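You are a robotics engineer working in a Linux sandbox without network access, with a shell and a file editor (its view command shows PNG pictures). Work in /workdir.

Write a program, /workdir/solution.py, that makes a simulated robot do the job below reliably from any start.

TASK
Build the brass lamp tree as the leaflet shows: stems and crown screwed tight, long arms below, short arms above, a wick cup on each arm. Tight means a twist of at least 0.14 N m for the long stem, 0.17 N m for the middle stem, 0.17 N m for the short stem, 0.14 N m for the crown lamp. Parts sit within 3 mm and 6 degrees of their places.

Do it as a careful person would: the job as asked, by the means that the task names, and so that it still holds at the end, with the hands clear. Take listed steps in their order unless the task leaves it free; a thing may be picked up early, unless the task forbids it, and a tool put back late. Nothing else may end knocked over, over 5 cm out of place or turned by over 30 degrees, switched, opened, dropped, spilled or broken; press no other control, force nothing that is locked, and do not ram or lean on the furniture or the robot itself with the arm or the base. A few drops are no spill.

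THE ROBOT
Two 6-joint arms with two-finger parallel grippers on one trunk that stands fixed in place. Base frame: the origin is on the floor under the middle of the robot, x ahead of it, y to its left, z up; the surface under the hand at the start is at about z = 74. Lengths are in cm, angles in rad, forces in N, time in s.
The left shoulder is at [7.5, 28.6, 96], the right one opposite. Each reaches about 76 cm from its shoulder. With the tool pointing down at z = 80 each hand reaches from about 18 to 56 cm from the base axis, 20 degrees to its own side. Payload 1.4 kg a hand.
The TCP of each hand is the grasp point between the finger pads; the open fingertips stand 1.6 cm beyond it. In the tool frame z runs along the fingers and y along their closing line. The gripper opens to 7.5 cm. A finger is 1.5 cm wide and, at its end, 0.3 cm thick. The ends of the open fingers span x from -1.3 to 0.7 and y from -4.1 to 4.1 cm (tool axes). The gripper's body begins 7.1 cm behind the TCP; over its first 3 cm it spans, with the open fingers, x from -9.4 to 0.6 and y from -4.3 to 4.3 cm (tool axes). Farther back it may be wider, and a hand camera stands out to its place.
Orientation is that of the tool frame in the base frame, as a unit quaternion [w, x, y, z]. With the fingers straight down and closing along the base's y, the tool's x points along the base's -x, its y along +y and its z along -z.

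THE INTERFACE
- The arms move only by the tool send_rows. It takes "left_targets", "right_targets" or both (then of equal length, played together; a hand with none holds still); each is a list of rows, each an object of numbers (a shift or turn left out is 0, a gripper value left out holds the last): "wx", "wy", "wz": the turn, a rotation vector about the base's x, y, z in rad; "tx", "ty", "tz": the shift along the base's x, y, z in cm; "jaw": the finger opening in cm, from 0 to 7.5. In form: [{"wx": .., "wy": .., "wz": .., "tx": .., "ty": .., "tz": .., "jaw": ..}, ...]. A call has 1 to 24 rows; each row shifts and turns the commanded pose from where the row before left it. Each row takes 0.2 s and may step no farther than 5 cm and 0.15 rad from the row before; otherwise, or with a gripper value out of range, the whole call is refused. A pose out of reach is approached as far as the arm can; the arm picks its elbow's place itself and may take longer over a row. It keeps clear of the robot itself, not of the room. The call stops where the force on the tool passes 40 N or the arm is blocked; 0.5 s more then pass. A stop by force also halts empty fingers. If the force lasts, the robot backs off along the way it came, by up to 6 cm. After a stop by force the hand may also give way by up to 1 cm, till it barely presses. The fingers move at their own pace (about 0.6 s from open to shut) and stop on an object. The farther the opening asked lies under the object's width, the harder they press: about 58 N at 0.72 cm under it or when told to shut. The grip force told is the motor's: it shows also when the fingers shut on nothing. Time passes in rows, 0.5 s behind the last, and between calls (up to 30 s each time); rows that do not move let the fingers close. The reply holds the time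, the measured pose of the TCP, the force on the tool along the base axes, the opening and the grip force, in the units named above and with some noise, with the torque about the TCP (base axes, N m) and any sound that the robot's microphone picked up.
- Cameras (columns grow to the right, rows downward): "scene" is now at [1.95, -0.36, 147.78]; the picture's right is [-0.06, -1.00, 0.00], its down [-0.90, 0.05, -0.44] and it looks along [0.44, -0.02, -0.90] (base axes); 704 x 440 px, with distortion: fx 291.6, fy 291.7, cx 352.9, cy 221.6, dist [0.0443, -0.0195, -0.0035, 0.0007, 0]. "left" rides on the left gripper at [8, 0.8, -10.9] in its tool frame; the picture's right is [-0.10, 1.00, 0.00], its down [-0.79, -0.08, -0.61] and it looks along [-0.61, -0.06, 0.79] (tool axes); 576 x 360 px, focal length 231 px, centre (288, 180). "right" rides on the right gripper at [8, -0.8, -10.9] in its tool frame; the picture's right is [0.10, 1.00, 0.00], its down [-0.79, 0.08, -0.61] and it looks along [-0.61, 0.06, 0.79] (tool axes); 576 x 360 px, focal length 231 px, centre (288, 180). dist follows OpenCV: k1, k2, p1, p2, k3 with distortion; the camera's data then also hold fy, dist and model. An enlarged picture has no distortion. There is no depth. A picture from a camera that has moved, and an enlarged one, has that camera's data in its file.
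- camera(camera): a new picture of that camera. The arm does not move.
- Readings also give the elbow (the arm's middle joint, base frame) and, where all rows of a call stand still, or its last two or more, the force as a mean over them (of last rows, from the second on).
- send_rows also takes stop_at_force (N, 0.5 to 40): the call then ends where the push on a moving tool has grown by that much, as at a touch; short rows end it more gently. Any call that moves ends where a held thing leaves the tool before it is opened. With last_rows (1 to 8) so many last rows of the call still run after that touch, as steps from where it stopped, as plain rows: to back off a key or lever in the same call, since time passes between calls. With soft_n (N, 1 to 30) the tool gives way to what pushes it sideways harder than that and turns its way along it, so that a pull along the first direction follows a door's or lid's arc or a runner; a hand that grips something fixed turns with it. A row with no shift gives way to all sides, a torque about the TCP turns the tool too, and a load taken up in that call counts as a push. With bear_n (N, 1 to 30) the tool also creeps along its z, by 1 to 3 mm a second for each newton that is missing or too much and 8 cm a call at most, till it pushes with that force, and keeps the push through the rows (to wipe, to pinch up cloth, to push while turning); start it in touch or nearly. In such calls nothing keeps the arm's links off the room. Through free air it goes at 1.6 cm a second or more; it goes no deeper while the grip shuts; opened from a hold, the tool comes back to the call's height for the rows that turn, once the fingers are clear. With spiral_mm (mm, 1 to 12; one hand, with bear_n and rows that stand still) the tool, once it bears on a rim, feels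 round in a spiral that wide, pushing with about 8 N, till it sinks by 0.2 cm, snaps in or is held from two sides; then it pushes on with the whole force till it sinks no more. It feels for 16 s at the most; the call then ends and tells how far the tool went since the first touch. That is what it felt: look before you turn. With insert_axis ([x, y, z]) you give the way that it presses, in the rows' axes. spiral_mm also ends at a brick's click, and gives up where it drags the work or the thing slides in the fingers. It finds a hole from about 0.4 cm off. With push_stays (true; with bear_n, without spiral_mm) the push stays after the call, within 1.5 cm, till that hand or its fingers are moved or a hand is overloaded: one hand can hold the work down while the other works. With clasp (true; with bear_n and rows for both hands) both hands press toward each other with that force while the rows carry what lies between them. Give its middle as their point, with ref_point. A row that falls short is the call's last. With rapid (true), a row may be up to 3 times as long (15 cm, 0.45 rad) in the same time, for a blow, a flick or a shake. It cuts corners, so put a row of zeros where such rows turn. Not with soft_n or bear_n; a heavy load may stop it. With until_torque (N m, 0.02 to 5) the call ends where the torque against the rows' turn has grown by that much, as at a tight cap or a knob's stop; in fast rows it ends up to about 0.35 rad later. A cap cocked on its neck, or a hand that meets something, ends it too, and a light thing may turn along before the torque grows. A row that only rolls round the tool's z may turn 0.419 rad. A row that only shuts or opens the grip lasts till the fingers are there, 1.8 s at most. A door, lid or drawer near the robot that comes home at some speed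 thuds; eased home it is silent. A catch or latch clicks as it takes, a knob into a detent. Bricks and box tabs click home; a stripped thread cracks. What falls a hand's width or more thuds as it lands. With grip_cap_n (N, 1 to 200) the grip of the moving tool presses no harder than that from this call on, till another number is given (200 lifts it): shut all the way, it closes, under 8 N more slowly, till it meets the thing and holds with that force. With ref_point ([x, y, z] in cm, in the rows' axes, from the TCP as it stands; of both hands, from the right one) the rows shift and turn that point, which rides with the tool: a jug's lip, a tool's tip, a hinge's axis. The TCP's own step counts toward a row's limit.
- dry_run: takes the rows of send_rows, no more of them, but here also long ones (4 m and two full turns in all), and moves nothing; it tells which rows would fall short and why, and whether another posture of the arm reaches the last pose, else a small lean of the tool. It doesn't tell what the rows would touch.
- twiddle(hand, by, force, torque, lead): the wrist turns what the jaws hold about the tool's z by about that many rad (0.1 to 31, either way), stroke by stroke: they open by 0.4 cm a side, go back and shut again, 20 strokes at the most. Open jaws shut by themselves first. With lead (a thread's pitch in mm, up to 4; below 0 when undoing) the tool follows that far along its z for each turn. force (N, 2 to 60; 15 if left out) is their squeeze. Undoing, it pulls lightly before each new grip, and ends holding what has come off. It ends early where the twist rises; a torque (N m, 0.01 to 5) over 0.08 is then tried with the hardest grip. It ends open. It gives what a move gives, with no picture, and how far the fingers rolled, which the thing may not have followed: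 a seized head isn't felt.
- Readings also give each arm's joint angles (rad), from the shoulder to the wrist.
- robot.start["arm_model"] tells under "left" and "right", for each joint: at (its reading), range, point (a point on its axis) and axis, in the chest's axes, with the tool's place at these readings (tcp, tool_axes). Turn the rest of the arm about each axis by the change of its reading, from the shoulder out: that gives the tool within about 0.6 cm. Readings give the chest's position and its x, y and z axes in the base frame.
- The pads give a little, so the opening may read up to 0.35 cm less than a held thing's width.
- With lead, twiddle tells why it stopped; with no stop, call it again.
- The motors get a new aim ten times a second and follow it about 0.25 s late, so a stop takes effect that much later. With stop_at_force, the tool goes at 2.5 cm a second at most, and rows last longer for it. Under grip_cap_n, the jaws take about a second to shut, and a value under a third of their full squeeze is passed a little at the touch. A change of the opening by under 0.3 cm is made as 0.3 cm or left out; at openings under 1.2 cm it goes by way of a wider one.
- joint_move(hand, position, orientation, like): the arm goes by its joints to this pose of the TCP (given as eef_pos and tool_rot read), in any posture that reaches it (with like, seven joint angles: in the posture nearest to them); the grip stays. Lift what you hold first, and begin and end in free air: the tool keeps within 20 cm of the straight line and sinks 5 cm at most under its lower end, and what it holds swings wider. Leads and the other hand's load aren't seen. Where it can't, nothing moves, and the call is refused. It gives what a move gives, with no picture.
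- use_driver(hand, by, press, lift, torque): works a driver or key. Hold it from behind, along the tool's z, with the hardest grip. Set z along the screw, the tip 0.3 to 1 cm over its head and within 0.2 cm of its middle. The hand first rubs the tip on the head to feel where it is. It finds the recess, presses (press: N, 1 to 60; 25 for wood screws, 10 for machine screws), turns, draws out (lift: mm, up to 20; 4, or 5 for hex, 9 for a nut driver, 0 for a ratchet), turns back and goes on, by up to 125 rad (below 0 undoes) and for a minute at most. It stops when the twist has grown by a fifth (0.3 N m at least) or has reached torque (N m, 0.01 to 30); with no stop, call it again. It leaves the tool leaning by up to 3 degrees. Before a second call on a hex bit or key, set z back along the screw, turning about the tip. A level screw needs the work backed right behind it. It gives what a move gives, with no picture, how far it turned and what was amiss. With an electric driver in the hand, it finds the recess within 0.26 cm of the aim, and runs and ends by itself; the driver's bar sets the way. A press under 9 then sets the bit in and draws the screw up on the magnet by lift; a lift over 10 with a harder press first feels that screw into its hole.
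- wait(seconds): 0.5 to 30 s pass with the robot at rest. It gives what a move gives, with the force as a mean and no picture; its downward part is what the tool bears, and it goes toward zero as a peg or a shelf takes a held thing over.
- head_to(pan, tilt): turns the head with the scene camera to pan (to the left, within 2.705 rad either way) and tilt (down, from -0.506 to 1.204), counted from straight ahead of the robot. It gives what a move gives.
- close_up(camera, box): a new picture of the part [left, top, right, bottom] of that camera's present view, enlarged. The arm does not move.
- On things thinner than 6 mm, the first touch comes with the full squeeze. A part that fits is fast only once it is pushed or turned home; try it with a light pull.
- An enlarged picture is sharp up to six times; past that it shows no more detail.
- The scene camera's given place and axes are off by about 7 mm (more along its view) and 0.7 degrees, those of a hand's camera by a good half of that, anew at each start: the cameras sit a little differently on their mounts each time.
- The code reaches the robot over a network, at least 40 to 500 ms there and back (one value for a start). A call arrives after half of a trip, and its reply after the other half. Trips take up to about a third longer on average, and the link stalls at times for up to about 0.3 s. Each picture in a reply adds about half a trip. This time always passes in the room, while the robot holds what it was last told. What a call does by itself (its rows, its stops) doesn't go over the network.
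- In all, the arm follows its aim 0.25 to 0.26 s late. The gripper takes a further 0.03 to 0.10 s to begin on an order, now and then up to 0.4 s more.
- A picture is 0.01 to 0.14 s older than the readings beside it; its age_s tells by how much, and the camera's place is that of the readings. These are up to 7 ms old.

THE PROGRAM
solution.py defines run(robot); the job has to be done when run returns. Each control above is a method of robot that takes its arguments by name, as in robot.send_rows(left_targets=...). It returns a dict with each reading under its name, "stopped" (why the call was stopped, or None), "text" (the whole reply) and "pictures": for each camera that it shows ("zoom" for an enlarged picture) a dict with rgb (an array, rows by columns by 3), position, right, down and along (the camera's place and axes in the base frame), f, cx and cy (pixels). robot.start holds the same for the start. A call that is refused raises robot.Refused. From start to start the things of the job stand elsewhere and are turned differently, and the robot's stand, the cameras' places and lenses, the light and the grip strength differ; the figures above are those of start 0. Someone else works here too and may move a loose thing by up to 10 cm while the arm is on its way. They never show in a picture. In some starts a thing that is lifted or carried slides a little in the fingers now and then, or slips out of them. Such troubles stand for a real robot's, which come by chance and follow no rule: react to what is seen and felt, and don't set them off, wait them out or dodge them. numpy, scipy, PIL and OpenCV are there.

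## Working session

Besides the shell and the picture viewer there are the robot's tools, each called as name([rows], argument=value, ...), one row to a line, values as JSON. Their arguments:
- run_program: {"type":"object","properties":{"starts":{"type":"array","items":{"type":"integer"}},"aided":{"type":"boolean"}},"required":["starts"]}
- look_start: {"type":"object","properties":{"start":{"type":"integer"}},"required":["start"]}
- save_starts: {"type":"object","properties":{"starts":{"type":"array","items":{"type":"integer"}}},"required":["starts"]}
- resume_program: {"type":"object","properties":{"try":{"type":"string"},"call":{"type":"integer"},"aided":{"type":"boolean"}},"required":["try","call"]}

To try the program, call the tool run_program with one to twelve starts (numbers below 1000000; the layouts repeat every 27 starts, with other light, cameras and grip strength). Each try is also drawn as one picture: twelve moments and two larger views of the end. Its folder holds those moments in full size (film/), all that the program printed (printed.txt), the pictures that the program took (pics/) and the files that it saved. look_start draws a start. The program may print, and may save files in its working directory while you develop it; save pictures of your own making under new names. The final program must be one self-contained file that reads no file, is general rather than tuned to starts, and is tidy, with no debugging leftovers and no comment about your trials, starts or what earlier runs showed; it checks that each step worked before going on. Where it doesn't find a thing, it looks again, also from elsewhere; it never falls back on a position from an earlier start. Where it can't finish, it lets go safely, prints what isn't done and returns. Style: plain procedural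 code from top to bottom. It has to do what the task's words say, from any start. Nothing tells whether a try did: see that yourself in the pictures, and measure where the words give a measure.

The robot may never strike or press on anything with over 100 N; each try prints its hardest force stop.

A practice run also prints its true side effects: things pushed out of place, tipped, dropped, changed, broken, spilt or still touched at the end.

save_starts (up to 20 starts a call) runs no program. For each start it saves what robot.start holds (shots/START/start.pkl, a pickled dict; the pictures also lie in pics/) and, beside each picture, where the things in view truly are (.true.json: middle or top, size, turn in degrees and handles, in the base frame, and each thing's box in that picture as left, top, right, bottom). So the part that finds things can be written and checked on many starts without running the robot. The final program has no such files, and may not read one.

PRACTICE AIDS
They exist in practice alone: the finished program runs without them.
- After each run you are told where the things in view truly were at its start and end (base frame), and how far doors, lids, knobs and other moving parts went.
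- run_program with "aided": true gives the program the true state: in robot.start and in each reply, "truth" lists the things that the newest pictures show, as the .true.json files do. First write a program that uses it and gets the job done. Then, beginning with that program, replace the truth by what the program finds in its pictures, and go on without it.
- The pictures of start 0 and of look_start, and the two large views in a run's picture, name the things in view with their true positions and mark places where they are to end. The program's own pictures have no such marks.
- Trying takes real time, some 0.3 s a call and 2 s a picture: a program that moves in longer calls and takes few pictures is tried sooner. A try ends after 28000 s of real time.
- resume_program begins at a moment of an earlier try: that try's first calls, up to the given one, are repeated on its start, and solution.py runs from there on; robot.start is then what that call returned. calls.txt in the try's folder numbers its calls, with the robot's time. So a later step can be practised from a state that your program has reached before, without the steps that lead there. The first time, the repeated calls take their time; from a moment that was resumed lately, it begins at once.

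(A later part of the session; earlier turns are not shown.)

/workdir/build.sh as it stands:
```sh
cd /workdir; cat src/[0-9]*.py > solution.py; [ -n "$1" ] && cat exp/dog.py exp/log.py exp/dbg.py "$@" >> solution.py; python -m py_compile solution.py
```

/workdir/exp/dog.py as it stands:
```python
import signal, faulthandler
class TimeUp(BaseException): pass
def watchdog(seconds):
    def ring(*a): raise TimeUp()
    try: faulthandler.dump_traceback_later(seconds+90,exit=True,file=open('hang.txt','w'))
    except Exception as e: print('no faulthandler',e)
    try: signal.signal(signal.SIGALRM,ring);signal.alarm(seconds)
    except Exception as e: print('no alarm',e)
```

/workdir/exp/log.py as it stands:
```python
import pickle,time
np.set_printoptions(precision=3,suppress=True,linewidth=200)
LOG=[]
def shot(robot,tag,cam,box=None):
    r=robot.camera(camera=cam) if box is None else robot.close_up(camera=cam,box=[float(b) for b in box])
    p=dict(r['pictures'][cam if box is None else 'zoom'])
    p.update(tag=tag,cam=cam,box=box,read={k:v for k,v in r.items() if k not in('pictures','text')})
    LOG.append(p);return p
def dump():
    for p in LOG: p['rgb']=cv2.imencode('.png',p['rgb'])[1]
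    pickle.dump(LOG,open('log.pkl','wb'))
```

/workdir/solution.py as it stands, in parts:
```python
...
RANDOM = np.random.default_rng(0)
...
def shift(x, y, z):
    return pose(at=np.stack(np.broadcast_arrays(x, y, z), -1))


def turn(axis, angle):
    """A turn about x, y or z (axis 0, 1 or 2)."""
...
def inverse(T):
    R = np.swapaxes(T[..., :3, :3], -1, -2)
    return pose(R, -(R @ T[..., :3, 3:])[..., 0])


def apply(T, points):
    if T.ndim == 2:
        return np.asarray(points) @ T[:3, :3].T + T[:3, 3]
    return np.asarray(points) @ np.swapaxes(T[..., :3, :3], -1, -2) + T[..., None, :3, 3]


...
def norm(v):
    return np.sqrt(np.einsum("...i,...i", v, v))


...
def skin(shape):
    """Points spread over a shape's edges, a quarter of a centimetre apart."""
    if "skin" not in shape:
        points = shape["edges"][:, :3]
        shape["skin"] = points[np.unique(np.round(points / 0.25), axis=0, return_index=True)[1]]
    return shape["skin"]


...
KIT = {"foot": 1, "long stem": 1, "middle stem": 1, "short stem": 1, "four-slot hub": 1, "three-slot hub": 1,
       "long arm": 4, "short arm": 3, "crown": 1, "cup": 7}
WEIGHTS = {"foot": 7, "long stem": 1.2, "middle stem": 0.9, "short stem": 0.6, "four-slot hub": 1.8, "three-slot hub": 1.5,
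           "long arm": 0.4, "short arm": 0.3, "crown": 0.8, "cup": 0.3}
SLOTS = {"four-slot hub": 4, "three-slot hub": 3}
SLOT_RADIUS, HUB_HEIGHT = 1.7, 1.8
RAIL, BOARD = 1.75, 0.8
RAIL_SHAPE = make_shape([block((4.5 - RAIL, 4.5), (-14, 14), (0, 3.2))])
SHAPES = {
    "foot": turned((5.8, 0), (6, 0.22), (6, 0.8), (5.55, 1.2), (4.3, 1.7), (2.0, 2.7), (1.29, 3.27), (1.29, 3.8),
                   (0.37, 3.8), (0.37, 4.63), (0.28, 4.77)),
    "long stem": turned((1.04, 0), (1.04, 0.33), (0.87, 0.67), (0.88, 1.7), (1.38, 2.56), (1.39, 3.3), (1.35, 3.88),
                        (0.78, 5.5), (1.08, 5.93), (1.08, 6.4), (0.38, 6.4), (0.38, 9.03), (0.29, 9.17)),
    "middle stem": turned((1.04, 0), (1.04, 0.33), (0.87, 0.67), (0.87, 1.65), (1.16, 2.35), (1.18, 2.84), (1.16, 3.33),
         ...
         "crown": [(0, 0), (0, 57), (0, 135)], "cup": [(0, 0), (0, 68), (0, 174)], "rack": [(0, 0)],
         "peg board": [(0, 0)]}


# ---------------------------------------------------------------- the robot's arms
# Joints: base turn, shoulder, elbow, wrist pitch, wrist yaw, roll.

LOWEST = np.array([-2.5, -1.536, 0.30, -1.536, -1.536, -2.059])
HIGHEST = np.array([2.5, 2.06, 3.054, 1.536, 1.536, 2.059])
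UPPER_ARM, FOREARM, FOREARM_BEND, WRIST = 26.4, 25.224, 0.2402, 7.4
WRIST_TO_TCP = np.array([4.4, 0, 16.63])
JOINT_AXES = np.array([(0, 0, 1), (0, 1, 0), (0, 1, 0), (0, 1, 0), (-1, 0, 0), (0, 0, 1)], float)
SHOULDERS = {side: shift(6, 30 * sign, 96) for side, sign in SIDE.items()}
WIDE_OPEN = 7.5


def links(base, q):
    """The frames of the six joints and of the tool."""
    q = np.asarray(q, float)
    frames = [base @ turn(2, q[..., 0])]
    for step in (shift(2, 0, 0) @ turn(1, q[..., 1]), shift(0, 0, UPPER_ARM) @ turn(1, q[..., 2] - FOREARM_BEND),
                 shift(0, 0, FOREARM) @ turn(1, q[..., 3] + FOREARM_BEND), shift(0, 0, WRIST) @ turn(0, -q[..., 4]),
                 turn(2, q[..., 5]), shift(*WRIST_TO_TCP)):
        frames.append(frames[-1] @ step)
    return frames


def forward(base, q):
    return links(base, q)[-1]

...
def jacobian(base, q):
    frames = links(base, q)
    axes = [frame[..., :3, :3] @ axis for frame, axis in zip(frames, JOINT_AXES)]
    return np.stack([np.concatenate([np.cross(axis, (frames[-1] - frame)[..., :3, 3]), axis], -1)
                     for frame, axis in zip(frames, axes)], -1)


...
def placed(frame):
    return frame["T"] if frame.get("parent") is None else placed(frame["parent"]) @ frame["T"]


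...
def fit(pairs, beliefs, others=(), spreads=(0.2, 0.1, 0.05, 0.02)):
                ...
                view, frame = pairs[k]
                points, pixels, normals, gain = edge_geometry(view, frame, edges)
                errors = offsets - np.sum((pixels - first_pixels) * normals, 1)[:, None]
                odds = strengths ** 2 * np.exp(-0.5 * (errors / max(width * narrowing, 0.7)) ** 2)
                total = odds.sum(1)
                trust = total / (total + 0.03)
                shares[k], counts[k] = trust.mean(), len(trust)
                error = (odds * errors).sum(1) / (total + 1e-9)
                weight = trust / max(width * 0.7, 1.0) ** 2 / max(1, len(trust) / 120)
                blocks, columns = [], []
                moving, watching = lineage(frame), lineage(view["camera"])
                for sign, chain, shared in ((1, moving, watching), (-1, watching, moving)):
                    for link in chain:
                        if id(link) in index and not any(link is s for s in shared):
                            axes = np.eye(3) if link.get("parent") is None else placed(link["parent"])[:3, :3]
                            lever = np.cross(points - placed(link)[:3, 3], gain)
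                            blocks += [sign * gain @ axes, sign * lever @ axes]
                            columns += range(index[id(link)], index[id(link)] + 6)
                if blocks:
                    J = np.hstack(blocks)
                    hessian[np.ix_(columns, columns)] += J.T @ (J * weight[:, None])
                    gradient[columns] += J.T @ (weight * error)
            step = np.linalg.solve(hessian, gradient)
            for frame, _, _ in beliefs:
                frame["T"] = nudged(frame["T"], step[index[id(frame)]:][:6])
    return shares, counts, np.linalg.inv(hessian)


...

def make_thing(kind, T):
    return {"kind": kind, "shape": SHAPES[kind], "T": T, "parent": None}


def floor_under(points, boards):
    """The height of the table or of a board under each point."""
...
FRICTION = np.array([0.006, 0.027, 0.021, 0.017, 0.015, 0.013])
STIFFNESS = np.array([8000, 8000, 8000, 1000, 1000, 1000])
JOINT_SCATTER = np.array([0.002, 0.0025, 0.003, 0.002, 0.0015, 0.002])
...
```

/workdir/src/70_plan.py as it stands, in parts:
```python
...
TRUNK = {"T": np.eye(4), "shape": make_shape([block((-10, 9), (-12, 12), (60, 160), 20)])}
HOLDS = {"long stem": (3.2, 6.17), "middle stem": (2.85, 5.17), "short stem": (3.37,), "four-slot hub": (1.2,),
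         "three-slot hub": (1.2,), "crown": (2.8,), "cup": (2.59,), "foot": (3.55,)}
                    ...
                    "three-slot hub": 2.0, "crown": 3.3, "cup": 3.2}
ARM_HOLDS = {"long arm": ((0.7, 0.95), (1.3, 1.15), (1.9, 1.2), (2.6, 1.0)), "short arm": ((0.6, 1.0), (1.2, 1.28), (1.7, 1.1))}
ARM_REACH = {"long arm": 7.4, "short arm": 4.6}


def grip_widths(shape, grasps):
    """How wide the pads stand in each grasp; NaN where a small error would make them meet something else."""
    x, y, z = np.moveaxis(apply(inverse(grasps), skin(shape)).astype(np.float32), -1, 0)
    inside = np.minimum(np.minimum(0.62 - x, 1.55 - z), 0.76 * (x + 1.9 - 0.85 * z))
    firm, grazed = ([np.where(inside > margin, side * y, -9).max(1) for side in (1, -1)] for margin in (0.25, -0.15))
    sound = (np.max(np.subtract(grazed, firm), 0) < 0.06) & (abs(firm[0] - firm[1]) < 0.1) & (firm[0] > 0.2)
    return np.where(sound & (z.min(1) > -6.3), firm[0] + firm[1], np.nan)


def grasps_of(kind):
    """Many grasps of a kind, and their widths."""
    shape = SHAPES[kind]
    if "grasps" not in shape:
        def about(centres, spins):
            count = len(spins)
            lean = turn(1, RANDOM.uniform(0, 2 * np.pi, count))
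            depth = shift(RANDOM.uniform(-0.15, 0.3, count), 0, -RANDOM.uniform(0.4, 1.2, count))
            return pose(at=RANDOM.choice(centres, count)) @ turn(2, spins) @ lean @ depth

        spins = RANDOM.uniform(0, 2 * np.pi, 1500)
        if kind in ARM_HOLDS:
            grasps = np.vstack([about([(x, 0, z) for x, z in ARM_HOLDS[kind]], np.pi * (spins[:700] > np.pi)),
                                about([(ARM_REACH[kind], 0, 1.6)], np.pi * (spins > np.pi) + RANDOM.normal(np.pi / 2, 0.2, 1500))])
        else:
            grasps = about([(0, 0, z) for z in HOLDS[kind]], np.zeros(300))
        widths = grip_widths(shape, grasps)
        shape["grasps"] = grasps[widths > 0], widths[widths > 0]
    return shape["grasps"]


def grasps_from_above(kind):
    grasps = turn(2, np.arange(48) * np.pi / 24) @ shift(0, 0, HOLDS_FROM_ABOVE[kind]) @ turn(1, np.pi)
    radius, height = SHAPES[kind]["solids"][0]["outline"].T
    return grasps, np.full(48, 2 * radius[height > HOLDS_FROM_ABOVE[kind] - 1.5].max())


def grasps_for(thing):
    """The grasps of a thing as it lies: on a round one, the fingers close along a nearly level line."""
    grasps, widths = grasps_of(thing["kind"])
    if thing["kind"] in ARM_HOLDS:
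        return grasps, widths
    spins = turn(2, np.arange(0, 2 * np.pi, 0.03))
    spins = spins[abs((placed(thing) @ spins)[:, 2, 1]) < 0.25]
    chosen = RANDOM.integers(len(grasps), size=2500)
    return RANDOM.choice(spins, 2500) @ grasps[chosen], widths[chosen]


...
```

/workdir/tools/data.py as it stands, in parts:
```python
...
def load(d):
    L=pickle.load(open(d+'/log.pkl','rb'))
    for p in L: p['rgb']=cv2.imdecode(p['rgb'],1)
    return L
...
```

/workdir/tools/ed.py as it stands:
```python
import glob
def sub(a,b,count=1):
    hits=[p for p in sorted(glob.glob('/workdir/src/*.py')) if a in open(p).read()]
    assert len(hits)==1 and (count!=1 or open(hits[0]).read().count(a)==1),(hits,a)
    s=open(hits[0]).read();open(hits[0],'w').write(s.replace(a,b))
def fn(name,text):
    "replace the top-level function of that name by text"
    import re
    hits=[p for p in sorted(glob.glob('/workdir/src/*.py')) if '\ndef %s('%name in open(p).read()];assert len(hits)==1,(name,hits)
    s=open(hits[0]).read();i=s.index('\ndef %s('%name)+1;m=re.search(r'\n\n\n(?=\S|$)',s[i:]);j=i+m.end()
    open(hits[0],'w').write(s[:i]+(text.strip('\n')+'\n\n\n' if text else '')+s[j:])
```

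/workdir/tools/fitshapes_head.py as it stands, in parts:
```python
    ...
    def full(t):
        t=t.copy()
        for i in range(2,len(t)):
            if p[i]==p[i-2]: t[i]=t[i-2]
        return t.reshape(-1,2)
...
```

```bash
cd /workdir && bash build.sh && cat > /tmp/a.py <<'E'
import pickle
exec(open('/workdir/solution.py').read())
np.set_printoptions(precision=0,suppress=True,linewidth=200)
M=pickle.load(open('/workdir/runs/015_start13/moves.pkl','rb'))
for m in M:
    if m['side']=='left': print(m['n'],(m['held'] or '-')[:4],m['pace'],int(m['free']),'d',((m['goal']-m['prev'])*1e3).round().astype(int),'lag',(m['lag']*1e3).round().astype(int),'err',((m['goal']-m['q'])*1e3).round().astype(int), jacobian(SHOULDERS['left'],m['q'])[2,1:4].round().astype(int) if m['held']=='foot' else '')
LAY=pickle.load(open('/workdir/cache/layouts','rb'))
for n in sorted(LAY):
    l=LAY[n];t=l['table']
    def front(y):
        return next((x for x in np.arange(10,60,.5) if cv2.pointPolygonTest(t,(float(x),float(y)),False)>0),-1)
    odd=[(k[:7],int(np.degrees(np.arccos(T[2,2]))),T[:3,3].round().astype(int).tolist()) for k,T in l['loose'] if (T[2,2]<.93 and 'stem' not in k) ]
    print(n,[front(y) for y in(-45,-30,0,30,40)],odd)
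E
timeout 100 python /tmp/a.py
```

```text
1 - 1.0 1 d [2007 -234 -112   44   15  511] lag [  7 -24 -13  12  -6  26] err [  1   4   8  -8 -21  13] 
21 - 1.0 1 d [-1806   305    19   -59    38  -325] lag [ -2  31 -14   4  18 -20] err [  4   2 -37  25  24 -11] 
23 - 1.0 1 d [ 343   29  285 -441 -119 -760] lag [  8  19  10 -12 -19 -21] err [  0 -11  17 -19  -6  -1] 
25 - 1.0 1 d [ -612   689 -1172   460   195   558] lag [ -6  29 -29  29  26  26] err [-4  7 -6 11 11  3] 
27 - 1.0 1 d [-194 -519  839 -147   30  950] lag [ -6 -26  14 -19  18  42] err [ 0  1  6 -8 -9 17] 
29 - 1.0 1 d [ 934 -475  674 -296 -206 -184] lag [ 13 -13  17 -34 -21 -13] err [  6  13   2 -17  -3  -8] 
31 - 1.0 1 d [1344  -13 -654  495   45 -171] lag [ 11  16 -35  37   6 -11] err [ -1  26  -9  14 -11   2] 
44 - 1.0 1 d [-2131  1090  -710   -46   -18  1708] lag [  7  19 -16  -9   0  35] err [ 11 -22  19  20  25   1] 
46 - 1.0 1 d [ 13 -10  58 -28  23   0] lag [ 14 -17  28 -18  17   2] err [  0  -4   8 -11   3 -10] 
47 - 0.25 1 d [  0  11  23 -38   1  -4] lag [  9  16  28 -25  15 -15] err [-2  3  0 -8 -2 -4] 
49 - 1.0 1 d [ -3   8   0 -12   0 -24] lag [  5  22   8 -11   7 -19] err [-2  7  1 15  0 -5] 
50 - 1.0 1 d [-2  7  0 15  0 -5] lag [  3  25   9  18   8 -18] err [ -2   5   2 -20   0   1] 
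51 - 1.0 1 d [ -3   6   0 -19   0   0] lag [  3  24   6 -21   8   5] err [-1  1 -1  0  0  0] 
54 foot 0.25 1 d [  0 -15 -41  56   0   0] lag [  8 -89 -91  55  37   5] err [ -1 -34 -55  40  -1   0] [-47 -24   1]
56 foot 1.0 1 d [ 235  -62  349 -137  -93 -350] lag [ 13 -83 -19  16  12 -21] err [  0 -10 -22   4  -7  -2] [-29 -16   4]
58 foot 0.25 1 d [ 24  10  28 -85 -51  20] lag [ 12 -20 -15  21   5  17] err [-2 -6  3  8 -2 -8] [-31 -17   3]
59 foot 0.25 0 d [  0  23  10 -33   0   0] lag [  7  19   4 -15   7  -2] err [  0  11   4 -15   5   1] [-31 -16   3]
62 - 0.25 1 d [  3 -41 -29  70   0   3] lag [ 10 -23 -18  15   2  13] err [ -1  30  32 -38   0  -5] 
64 - 1.0 1 d [ -366   -48   492 -1076    25  -773] lag [  2 -23   8 -58  13 -38] err [  0   0  -1 -54   0 -14] 
66 - 1.0 1 d [  0  62 -55 -22  -7  -5] lag [  5  18 -25 -17 -18 -10] err [-1  1 -6 21 -9 28] 
67 - 0.25 1 d [ -2  46 -29  -8  -3  13] lag [ -1  23 -21 -25 -18  19] err [-3  5  5 -8 -3  5] 
69 - 1.0 1 d [ -8  19   0 -40   4  -5] lag [ -8  19  -6 -28  10 -15] err [-8 -4  0 -5 -1  3] 
70 - 1.0 1 d [-8 -4  0 -6  0  2] lag [ -8 -24  -7 -15  -1  18] err [-2 -1  0 13  2  0] 
71 - 1.0 1 d [ 0  0  0 11 -2  0] lag [ -2  -4  -6  25 -14  -3] err [-2 -2  0  6  4 -4] 
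72 - 1.0 1 d [ -4   0 -12  28   8  -4] lag [ -9  -2 -24  25  15 -13] err [-2  1 -3  1  4  3] 
73 - 1.0 1 d [ 0  0  0 -5  0  4] lag [  0  -2  -6 -22   0  16] err [ 0  0  1 -4  0 -3] 
76 long 0.25 1 d [  0 -54 -13  67   0   0] lag [  1 -40 -25  -3  -2   2] err [  1 -11   2 -14  -1   1] 
78 long 1.0 1 d [ -118   320  -214   129  -583 -1215] lag [ -9  10 -21 -13 -75 -48] err [  0   0   4 -14 -47 -34] 
80 long 0.25 1 d [ -1  47  -2 -55 -43 -33] lag [-10   9 -18 -53 -71 -25] err [ -1   0   4 -17  -9  19] 
81 long 1.0 1 d [  0   7   0 -18  -9  22] lag [ -2  14  -7 -35 -68  14] err [-1  6 -1 18  3  5] 
82 long 1.0 1 d [ 0  5  0 19  3  7] lag [ -2  14  -6  -6 -15   9] err [-1  1  0  4  1 -5] 
83 long 0.25 0 d [  0  27  -5 -22   0   0] lag [ -1  30 -18 -26  -7  -6] err [ 0  9 -3  1 17  2] 
86 - 0.25 1 d [ 26 -15  -7  65  -6  50] lag [  9 -36 -13  10 -25  13] err [ 2 -3  2 10 25  3] 
88 - 1.0 1 d [-324  270 -687  640 1051  -37] lag [ -3  36 -36  29  28 -10] err [  5  16 -23  20  25  13] 
90 - 1.0 1 d [-14  33   0  -9  30  -7] lag [-11  25 -18 -12  18 -11] err [ -7 -10  -2   6 -14  -1] 
91 - 1.0 1 d [ -7 -11   0   3 -15   0] lag [ -4 -39 -16  12 -20   2] err [  5  -5   0 -20   6  -1] 
92 - 1.0 1 d [  5  -5   0 -20   6   0] lag [  9 -41 -13 -20  13   3] err [-1 -4  3 -3 -6  0] 
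93 - 0.25 1 d [ -1   9  24 -33  -3  -1] lag [ -2  21  22 -27 -16 -11] err [ 4 -2 18 -7  6 -1] 
95 - 1.0 1 d [  4   0  30 -18  10   4] lag [  8  -6  -3 -12  13  16] err [ -2   4 -24  15  -4  -1] 
96 - 1.0 1 d [  0   0 -15   7  -8   0] lag [  4 -12 -24  15 -20   2] err [ 1 -3 14 -5 -1  0] 
97 - 1.0 1 d [0 0 8 0 2 0] lag [ 3 -9  7  0 13  3] err [ 0  1  5 -1 -1  0] 
98 - 1.0 1 d [ 0  4  0  2 -2  0] lag [  3  18  -4   3 -16   2] err [  0  -3   5 -13   4   0] 
99 - 1.0 1 d [  0   0   0 -10   3   0] lag [  3 -10  -7 -19  12   2] err [ 0  1  1 -3 -2  0] 
102 long 0.25 1 d [  0  -8 -54  62   0   0] lag [  2 -50 -25  15  -5   3] err [-1 -2  2 10  2  0] 
104 long 1.0 1 d [1072 -670 1018 -326   19  670] lag [  7 -32  10 -22  -3  30] err [ -2  18   7  -9 -10  14] 
107 long 1.0 1 d [  0  27  40 -55 -14  15] lag [  1  15   4 -21 -29  18] err [ -1  -4  -5   1  -4 -13] 
108 long 1.0 1 d [  0  -7   0  -6  -5 -12] lag [  3 -36  -9 -25 -33 -18] err [ 1 -5  0 -4 -5 -7] 
109 long 1.0 1 d [ 0 -5  0 -4 -4 -8] lag [  1 -33 -10  -9 -29 -13] err [-1  1 -1 14  3  2] 
110 long 1.0 1 d [ 0  0  0 14  1  3] lag [  2 -10  -9  17  -3  16] err [ 0 -1  1 -1  1 -1] 
113 long 1.0 1 d [ 0  0  0  0 -1 -3] lag [  2  -9  -9   3 -25 -14] err [1 0 0 2 5 0] 
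114 long 1.0 1 d [0 0 0 0 5 8] lag [  1 -10 -10   2  -1  14] err [-1  0  0  0  2 -2] 
117 long 1.0 1 d [  0   0   0   0   3 -11] lag [  1  -9  -9   2   1 -18] err [-1  0  0  0  2 -4] 
118 long 1.0 1 d [ 0 -2  0  0  1  0] lag [  2 -30  -9   3   1  -1] err [1 4 0 1 1 0] 
119 long 1.0 1 d [0 5 0 0 2 3] lag [ 0  8 -9  1  3  7] err [-2 -7  1  0  2 -7] 
120 long 1.0 1 d [ 0 -6  0  0  0 -6] lag [  4 -32 -10   3 -11 -13] err [ 2  0 -1  1  0  5] 
121 long 1.0 1 d [0 0 0 0 2 3] lag [  2 -12  -9   1   1  13] err [ 0 -1  0  0 -1  3] 
122 long 1.0 1 d [ 0  0  0  0  0 -1] lag [  2 -11  -9   1 -11 -12] err [ 0  0  0 -1  1  2] 
123 long 1.0 1 d [ 0 -3  0  0  0  7] lag [  4 -34  -9   2 -12  19] err [ 2 -2  0  0  0  6] 
126 long 1.0 1 d [ 0 -3  0  0 -2  0] lag [  3 -35 -10   2 -26   4] err [ 1 -1 -1  0 -1  1] 
127 long 1.0 1 d [ 0 -3  0  0  0  0] lag [ -1 -33  -9   3 -13   3] err [-2  1  0  2 -1  0] 
128 long 1.0 1 d [ 0  0  0  2 -5  3] lag [  1 -13  -9  13 -24  13] err [-1 -1  0 -4  2 -4] 
129 long 1.0 1 d [ 0  0  0 -5  0  0] lag [  2 -12  -9 -16 -13   0] err [ 0  0  0 -1 -2 -1] 
130 long 1.0 1 d [ 0  0  0  0 -1 -7] lag [  2 -12 -10  -1 -24 -16] err [ 0  0  0  0  1 -4] 
131 long 1.0 1 d [ 0  0  0  0  1 -6] lag [  3 -12  -9   0  -1 -14] err [ 1  0  0  0 -2  1] 
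132 long 0.06 0 d [ 0 35  0  0  0  0] lag [-1 18 -8  2 -9  0] err [-2  8  1  2  4  0] 
0 [np.float64(28.0), np.float64(28.0), np.float64(27.5), np.float64(27.5), np.float64(27.0)] [('long ar', 90, [56, -19, 75]), ('short a', 89, [57, -42, 75])]
1 [np.float64(27.5), np.float64(27.5), np.float64(27.5), np.float64(28.0), np.float64(28.0)] []
2 [np.float64(28.0), np.float64(27.5), np.float64(27.0), np.float64(26.5), np.float64(26.5)] []
3 [np.float64(18.0), np.float64(18.0), np.float64(18.0), np.float64(18.0), np.float64(18.5)] [('short a', 88, [43, -9, 75]), ('short a', 89, [45, -16, 75])]
4 [np.float64(27.0), np.float64(27.0), np.float64(27.0), np.float64(27.5), np.float64(27.5)] []
5 [np.float64(21.5), np.float64(21.5), np.float64(22.0), np.float64(22.0), np.float64(22.5)] [('long ar', 90, [52, -43, 74])]
6 [np.float64(21.5), np.float64(21.5), np.float64(21.0), np.float64(21.0), np.float64(20.5)] [('short a', 90, [52, -36, 75])]
7 [np.float64(32.0), np.float64(32.0), np.float64(32.5), np.float64(32.5), np.float64(33.0)] [('short a', 90, [54, -46, 74])]
8 [np.float64(27.5), np.float64(27.5), np.float64(27.5), np.float64(27.5), np.float64(27.5)] [('short a', 72, [52, -21, 75])]
9 [np.float64(24.5), np.float64(23.5), np.float64(21.0), np.float64(18.5), np.float64(18.5)] [('long ar', 90, [48, -26, 74])]
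10 [np.float64(23.0), np.float64(23.0), np.float64(22.5), np.float64(22.5), np.float64(22.5)] [('long ar', 93, [49, -21, 75])]
11 [np.float64(21.0), np.float64(21.5), np.float64(21.5), np.float64(22.0), np.float64(22.0)] [('short a', 89, [61, -27, 74])]
12 [np.float64(33.0), np.float64(33.0), np.float64(32.5), np.float64(32.0), np.float64(32.0)] [('long ar', 81, [58, -21, 75])]
13 [np.float64(27.0), np.float64(27.0), np.float64(27.5), np.float64(27.5), np.float64(27.5)] [('short a', 92, [53, -26, 75])]
14 [np.float64(25.5), np.float64(25.5), np.float64(25.5), np.float64(25.5), np.float64(25.5)] []
15 [np.float64(18.5), np.float64(18.5), np.float64(18.0), np.float64(18.0), np.float64(18.0)] [('long ar', 89, [55, -22, 74]), ('short a', 89, [44, -34, 75])]
16 [np.float64(27.0), np.float64(27.0), np.float64(27.0), np.float64(27.0), np.float64(27.0)] [('short a', 76, [50, -34, 75])]
17 [np.float64(27.5), np.float64(27.5), np.float64(27.0), np.float64(26.5), np.float64(26.5)] []
18 [np.float64(31.5), np.float64(31.5), np.float64(31.5), np.float64(31.0), np.float64(31.0)] []
19 [np.float64(23.0), np.float64(22.5), np.float64(22.5), np.float64(22.5), np.float64(22.0)] []
20 [np.float64(18.5), np.float64(18.0), np.float64(18.0), np.float64(18.0), np.float64(18.0)] [('short a', 89, [50, -35, 75])]
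21 [np.float64(27.5), np.float64(27.5), np.float64(27.5), np.float64(27.5), np.float64(27.5)] []
22 [np.float64(27.5), np.float64(27.0), np.float64(26.5), np.float64(26.5), np.float64(26.0)] []
23 [np.float64(27.0), np.float64(27.0), np.float64(26.5), np.float64(26.5), np.float64(26.5)] [('short a', 90, [47, -36, 74]), ('long ar', 178, [37, -46, 76])]
24 [np.float64(22.0), np.float64(22.0), np.float64(21.0), np.float64(20.5), np.float64(20.5)] [('short a', 89, [53, -21, 75]), ('short a', 89, [54, -11, 75])]
25 [np.float64(21.0), np.float64(20.5), np.float64(19.5), np.float64(18.5), np.float64(19.0)] [('short a', 90, [52, -22, 75])]
```

```bash
cd /workdir && cat > build.sh <<'E'
cd /workdir
if [ -n "$1" ]; then cat src/[0-9]*.py exp/dog.py exp/log.py exp/dbg.py "$@" > solution.py
else cat src/[0-9]*.py | grep -v '# DEV$' | python -c "import sys;print(sys.stdin.read().rstrip())" > solution.py; fi
python -m py_compile solution.py
E
cat > /tmp/e.py <<'E'
exec(open('/workdir/tools/ed.py').read())
sub('''WEIGHTS = {"foot": 7, "long stem": 1.2, "middle stem": 0.9, "short stem": 0.6, "four-slot hub": 1.8, "three-slot hub": 1.5,
           "long arm": 0.4, "short arm": 0.3, "crown": 0.8, "cup": 0.3}
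''','''WEIGHTS = {"foot": 12, "long stem": 2.0, "middle stem": 1.5, "short stem": 1.0, "four-slot hub": 2.5, "three-slot hub": 2.2,
           "long arm": 0.4, "short arm": 0.3, "crown": 1.0, "cup": 0.3}
TWISTS = {"long stem": 0.14, "middle stem": 0.17, "short stem": 0.17, "crown": 0.14}
ARM_REACH = {"long arm": 7.4, "short arm": 4.6}
''')
sub('SLOT_RADIUS, HUB_HEIGHT = 1.7, 1.8\n','SLOT_RADIUS, HUB_HEIGHT, TAB, STUD, HOLDER = 1.7, 1.8, 1.72, 0.98, 0.85\n')
sub('''(1.7, 1.1))}
ARM_REACH = {"long arm": 7.4, "short arm": 4.6}
''','''(1.7, 1.1))}
BAR_HOLDS = {"long arm": (3.75, 0.25, 0.63), "short arm": (2.62, 0.32, 0.78)}
''')
sub('STIFFNESS = np.array([8000, 8000, 8000, 1000','STIFFNESS = np.array([8000, 8000, 5500, 1000')
sub('''         "peg board": [(0, 0)]}
''','''         "peg board": [(0, 0)]}


def make_thing(kind, T):
    return {"kind": kind, "shape": SHAPES[kind], "T": T, "parent": None, "troubles": 0}


def lamp_tree():
    """The parts of the whole tree in the leaflet's order, each at its seat on the part that bears it."""
    parts = []

    def add(kind, parent, seat):
        parts.append(dict(make_thing(kind, seat), parent=parent, seat=seat, done=False))
        return parts[-1]

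    foot = add("foot", None, np.eye(4))
    long_stem = add("long stem", foot, shift(0, 0, 3.8))
    lower_hub = add("four-slot hub", long_stem, shift(0, 0, 6.4))
    middle_stem = add("middle stem", long_stem, shift(0, 0, 6.4 + HUB_HEIGHT))
    upper_hub = add("three-slot hub", middle_stem, shift(0, 0, 5.4))
    short_stem = add("short stem", middle_stem, shift(0, 0, 5.4 + HUB_HEIGHT))
    arms = [add(kind, hub, turn(2, 2 * np.pi * k / KIT[kind]) @ shift(SLOT_RADIUS, 0, HUB_HEIGHT))
            for kind, hub in (("long arm", lower_hub), ("short arm", upper_hub)) for k in range(KIT[kind])]
    add("crown", short_stem, shift(0, 0, 3.6))
    for arm in arms:
        add("cup", arm, shift(ARM_REACH[arm["kind"]], 0, HOLDER))
    return parts
''')
sub('''def make_thing(kind, T):
    return {"kind": kind, "shape": SHAPES[kind], "T": T, "parent": None}


''','')
# fit: noise floor in cm, silhouettes may all be a little too wide
sub('''                weight = trust / max(width * 0.7, 1.0) ** 2 / max(1, len(trust) / 120)
''','''                scale = np.median(norm(gain))
                weight = trust / max(width * 0.7, 1.0, 0.035 * scale) ** 2 / max(1, len(trust) / 120)
''')
sub('''                    hessian[np.ix_(columns, columns)] += J.T @ (J * weight[:, None])
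                    gradient[columns] += J.T @ (weight * error)
''','''                    rim = weight * (norm(edges[2]) > 0)  # a silhouette may look a little too wide all round
                    weighted = J.T * weight - np.outer(J.T @ rim, rim) / (rim.sum() + (0.02 * scale) ** -2)
                    hessian[np.ix_(columns, columns)] += weighted @ J
                    gradient[columns] += weighted @ error
''')
fn('grip_widths','''
def sound_grasps(shape, centre, width, grasps):
    """Those of the grasps about a centre in which the pads meet just that width, even if they are a little off."""
    count = len(grasps)
    deep = RANDOM.uniform(0.4, 1.4, count).clip(0, 1.2)
    grasps = shift(*centre) @ grasps @ shift(RANDOM.uniform(-0.3, 0.3, count), 0, -deep)
    points = skin(shape)[norm(skin(shape) - centre) < 8]
    x, y, z = np.moveaxis(apply(inverse(grasps), points).astype(np.float32), -1, 0)
    inside = np.minimum(np.minimum(0.62 - x, 1.55 - z), 0.76 * (x + 1.9 - 0.85 * z))
    grazed = (inside > -0.15) & (abs(y) > width / 2 + 0.08) & (abs(y) < width / 2 + 1.4)
    grasps = grasps[~grazed.any(1) & (z.min(1) > -6.3)]
    return grasps, np.full(len(grasps), width)
''')
fn('grasps_of','''
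def grasps_of(kind, for_mounting):
    """Many grasps of a kind, and their widths. An arm is mounted by its faces, but may be moved by its pin or bar."""
    def leaning(spins, leans):
        return turn(2, RANDOM.choice(spins, len(leans))) @ turn(1, leans)

    shape = SHAPES[kind]
    if "grasps" not in shape:
        all_round = np.linspace(0, 2 * np.pi, 240)
        if kind in ARM_HOLDS:
            slanting = np.pi + RANDOM.choice((-1, 1), 500) * RANDOM.uniform(0.5, 1.3, 500)
            x, z, slope = BAR_HOLDS[kind]
            holds = [((ARM_REACH[kind], 0, height), width, leaning((-np.pi / 2, np.pi / 2), slanting))
                     for height, width in ((1.55, 0.59), (0.76, 1.5))]
            holds += [((x, 0, z), 0.86, turn(1, slope) @ turn(0, np.pi / 2) @ leaning((0, np.pi), all_round))]
            holds += [((x, 0, z), 0.5, leaning((0, np.pi), all_round)) for x, z in ARM_HOLDS[kind]]
        else:
            radii, heights = shape["solids"][0]["outline"].T
            holds = [((0, 0, z), width, turn(1, all_round)) for z, width in HOLDS[kind]]
        shape["grasps"] = [np.concatenate(column) for column in zip(*(sound_grasps(shape, *hold) for hold in holds))]
    grasps, widths = shape["grasps"]
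    chosen = (widths == 0.5) | (kind not in ARM_HOLDS or not for_mounting)
    return grasps[chosen], widths[chosen]
'''.replace('''            radii, heights = shape["solids"][0]["outline"].T\n''',''))
s=open('/workdir/src/70_plan.py').read()
i=s.index('HOLDS = {"long stem"');j=s.index('ARM_HOLDS =')
s=s[:i]+'''HOLDS = {"long stem": ((3.2, 2.78), (6.17, 2.16)), "middle stem": ((2.85, 2.36), (5.17, 2.16)),
         "short stem": ((3.37, 2.16),), "four-slot hub": ((1.2, 5.4),), "three-slot hub": ((1.2, 5.0),),
         "crown": ((2.8, 5.6),), "cup": ((2.59, 3.9),), "foot": ((3.55, 2.6),)}
'''+s[j:]
open('/workdir/src/70_plan.py','w').write(s)
fn('grasps_from_above','')
fn('grasps_for','''
def grasps_for(thing, for_mounting=False):
    """The grasps of a thing as it lies: on a round one, the fingers close along a nearly level line."""
    grasps, widths = grasps_of(thing["kind"], for_mounting)
    if thing["kind"] in ARM_HOLDS:
        return grasps, widths
    spins = turn(2, np.arange(0, 2 * np.pi, 0.03))
    spins = spins[abs((placed(thing) @ spins)[:, 2, 1]) < 0.25]
    chosen = RANDOM.integers(len(grasps), size=2500)
    return RANDOM.choice(spins, 2500) @ grasps[chosen], widths[chosen]
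''')
E
python /tmp/e.py && bash build.sh && cat > /tmp/a.py <<'E'
import pickle,time
exec(open('/workdir/solution.py').read())
np.set_printoptions(precision=2,suppress=True,linewidth=200)
for k in KIT:
    t=time.time();g,w=grasps_of(k,False)
    for u in np.unique(w):
        a=np.degrees(np.arccos(-g[w==u,2,2]));print(k,u,(w==u).sum(),np.histogram(a,np.arange(0,181,15))[0],'%.2f'%(time.time()-t))
E
timeout 100 python /tmp/a.py
```

```text
foot 2.6 39 [ 7  8 10  6  6  1  1  0  0  0  0  0] 0.00
long stem 2.16 164 [20 20 20 20 20 20 15 10 10  8  1  0] 0.00
long stem 2.78 240 [20 20 20 20 20 20 20 20 20 20 20 20] 0.00
middle stem 2.16 177 [20 20 20 20 20 20 19 15 10 10  3  0] 0.00
middle stem 2.36 240 [20 20 20 20 20 20 20 20 20 20 20 20] 0.00
short stem 2.16 240 [20 20 20 20 20 20 20 20 20 20 20 20] 0.00
four-slot hub 5.4 240 [20 20 20 20 20 20 20 20 20 20 20 20] 0.00
three-slot hub 5.0 240 [20 20 20 20 20 20 20 20 20 20 20 20] 0.00
long arm 0.5 801 [80 80 78 61 65 58 42 54 60 63 80 80] 0.01
long arm 0.59 127 [ 0  2 55 35 35  0  0  0  0  0  0  0] 0.01
long arm 0.86 67 [ 0  0  0  1 15 15 14 22  0  0  0  0] 0.01
long arm 1.5 79 [ 0  4 32 18 25  0  0  0  0  0  0  0] 0.01
short arm 0.5 573 [60 60 50 51 49 36 27 34 43 50 53 60] 0.01
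short arm 0.59 156 [ 0  9 62 48 37  0  0  0  0  0  0  0] 0.01
crown 5.6 240 [20 20 20 20 20 20 20 20 20 20 20 20] 0.00
cup 3.9 240 [20 20 20 20 20 20 20 20 20 20 20 20] 0.00
```

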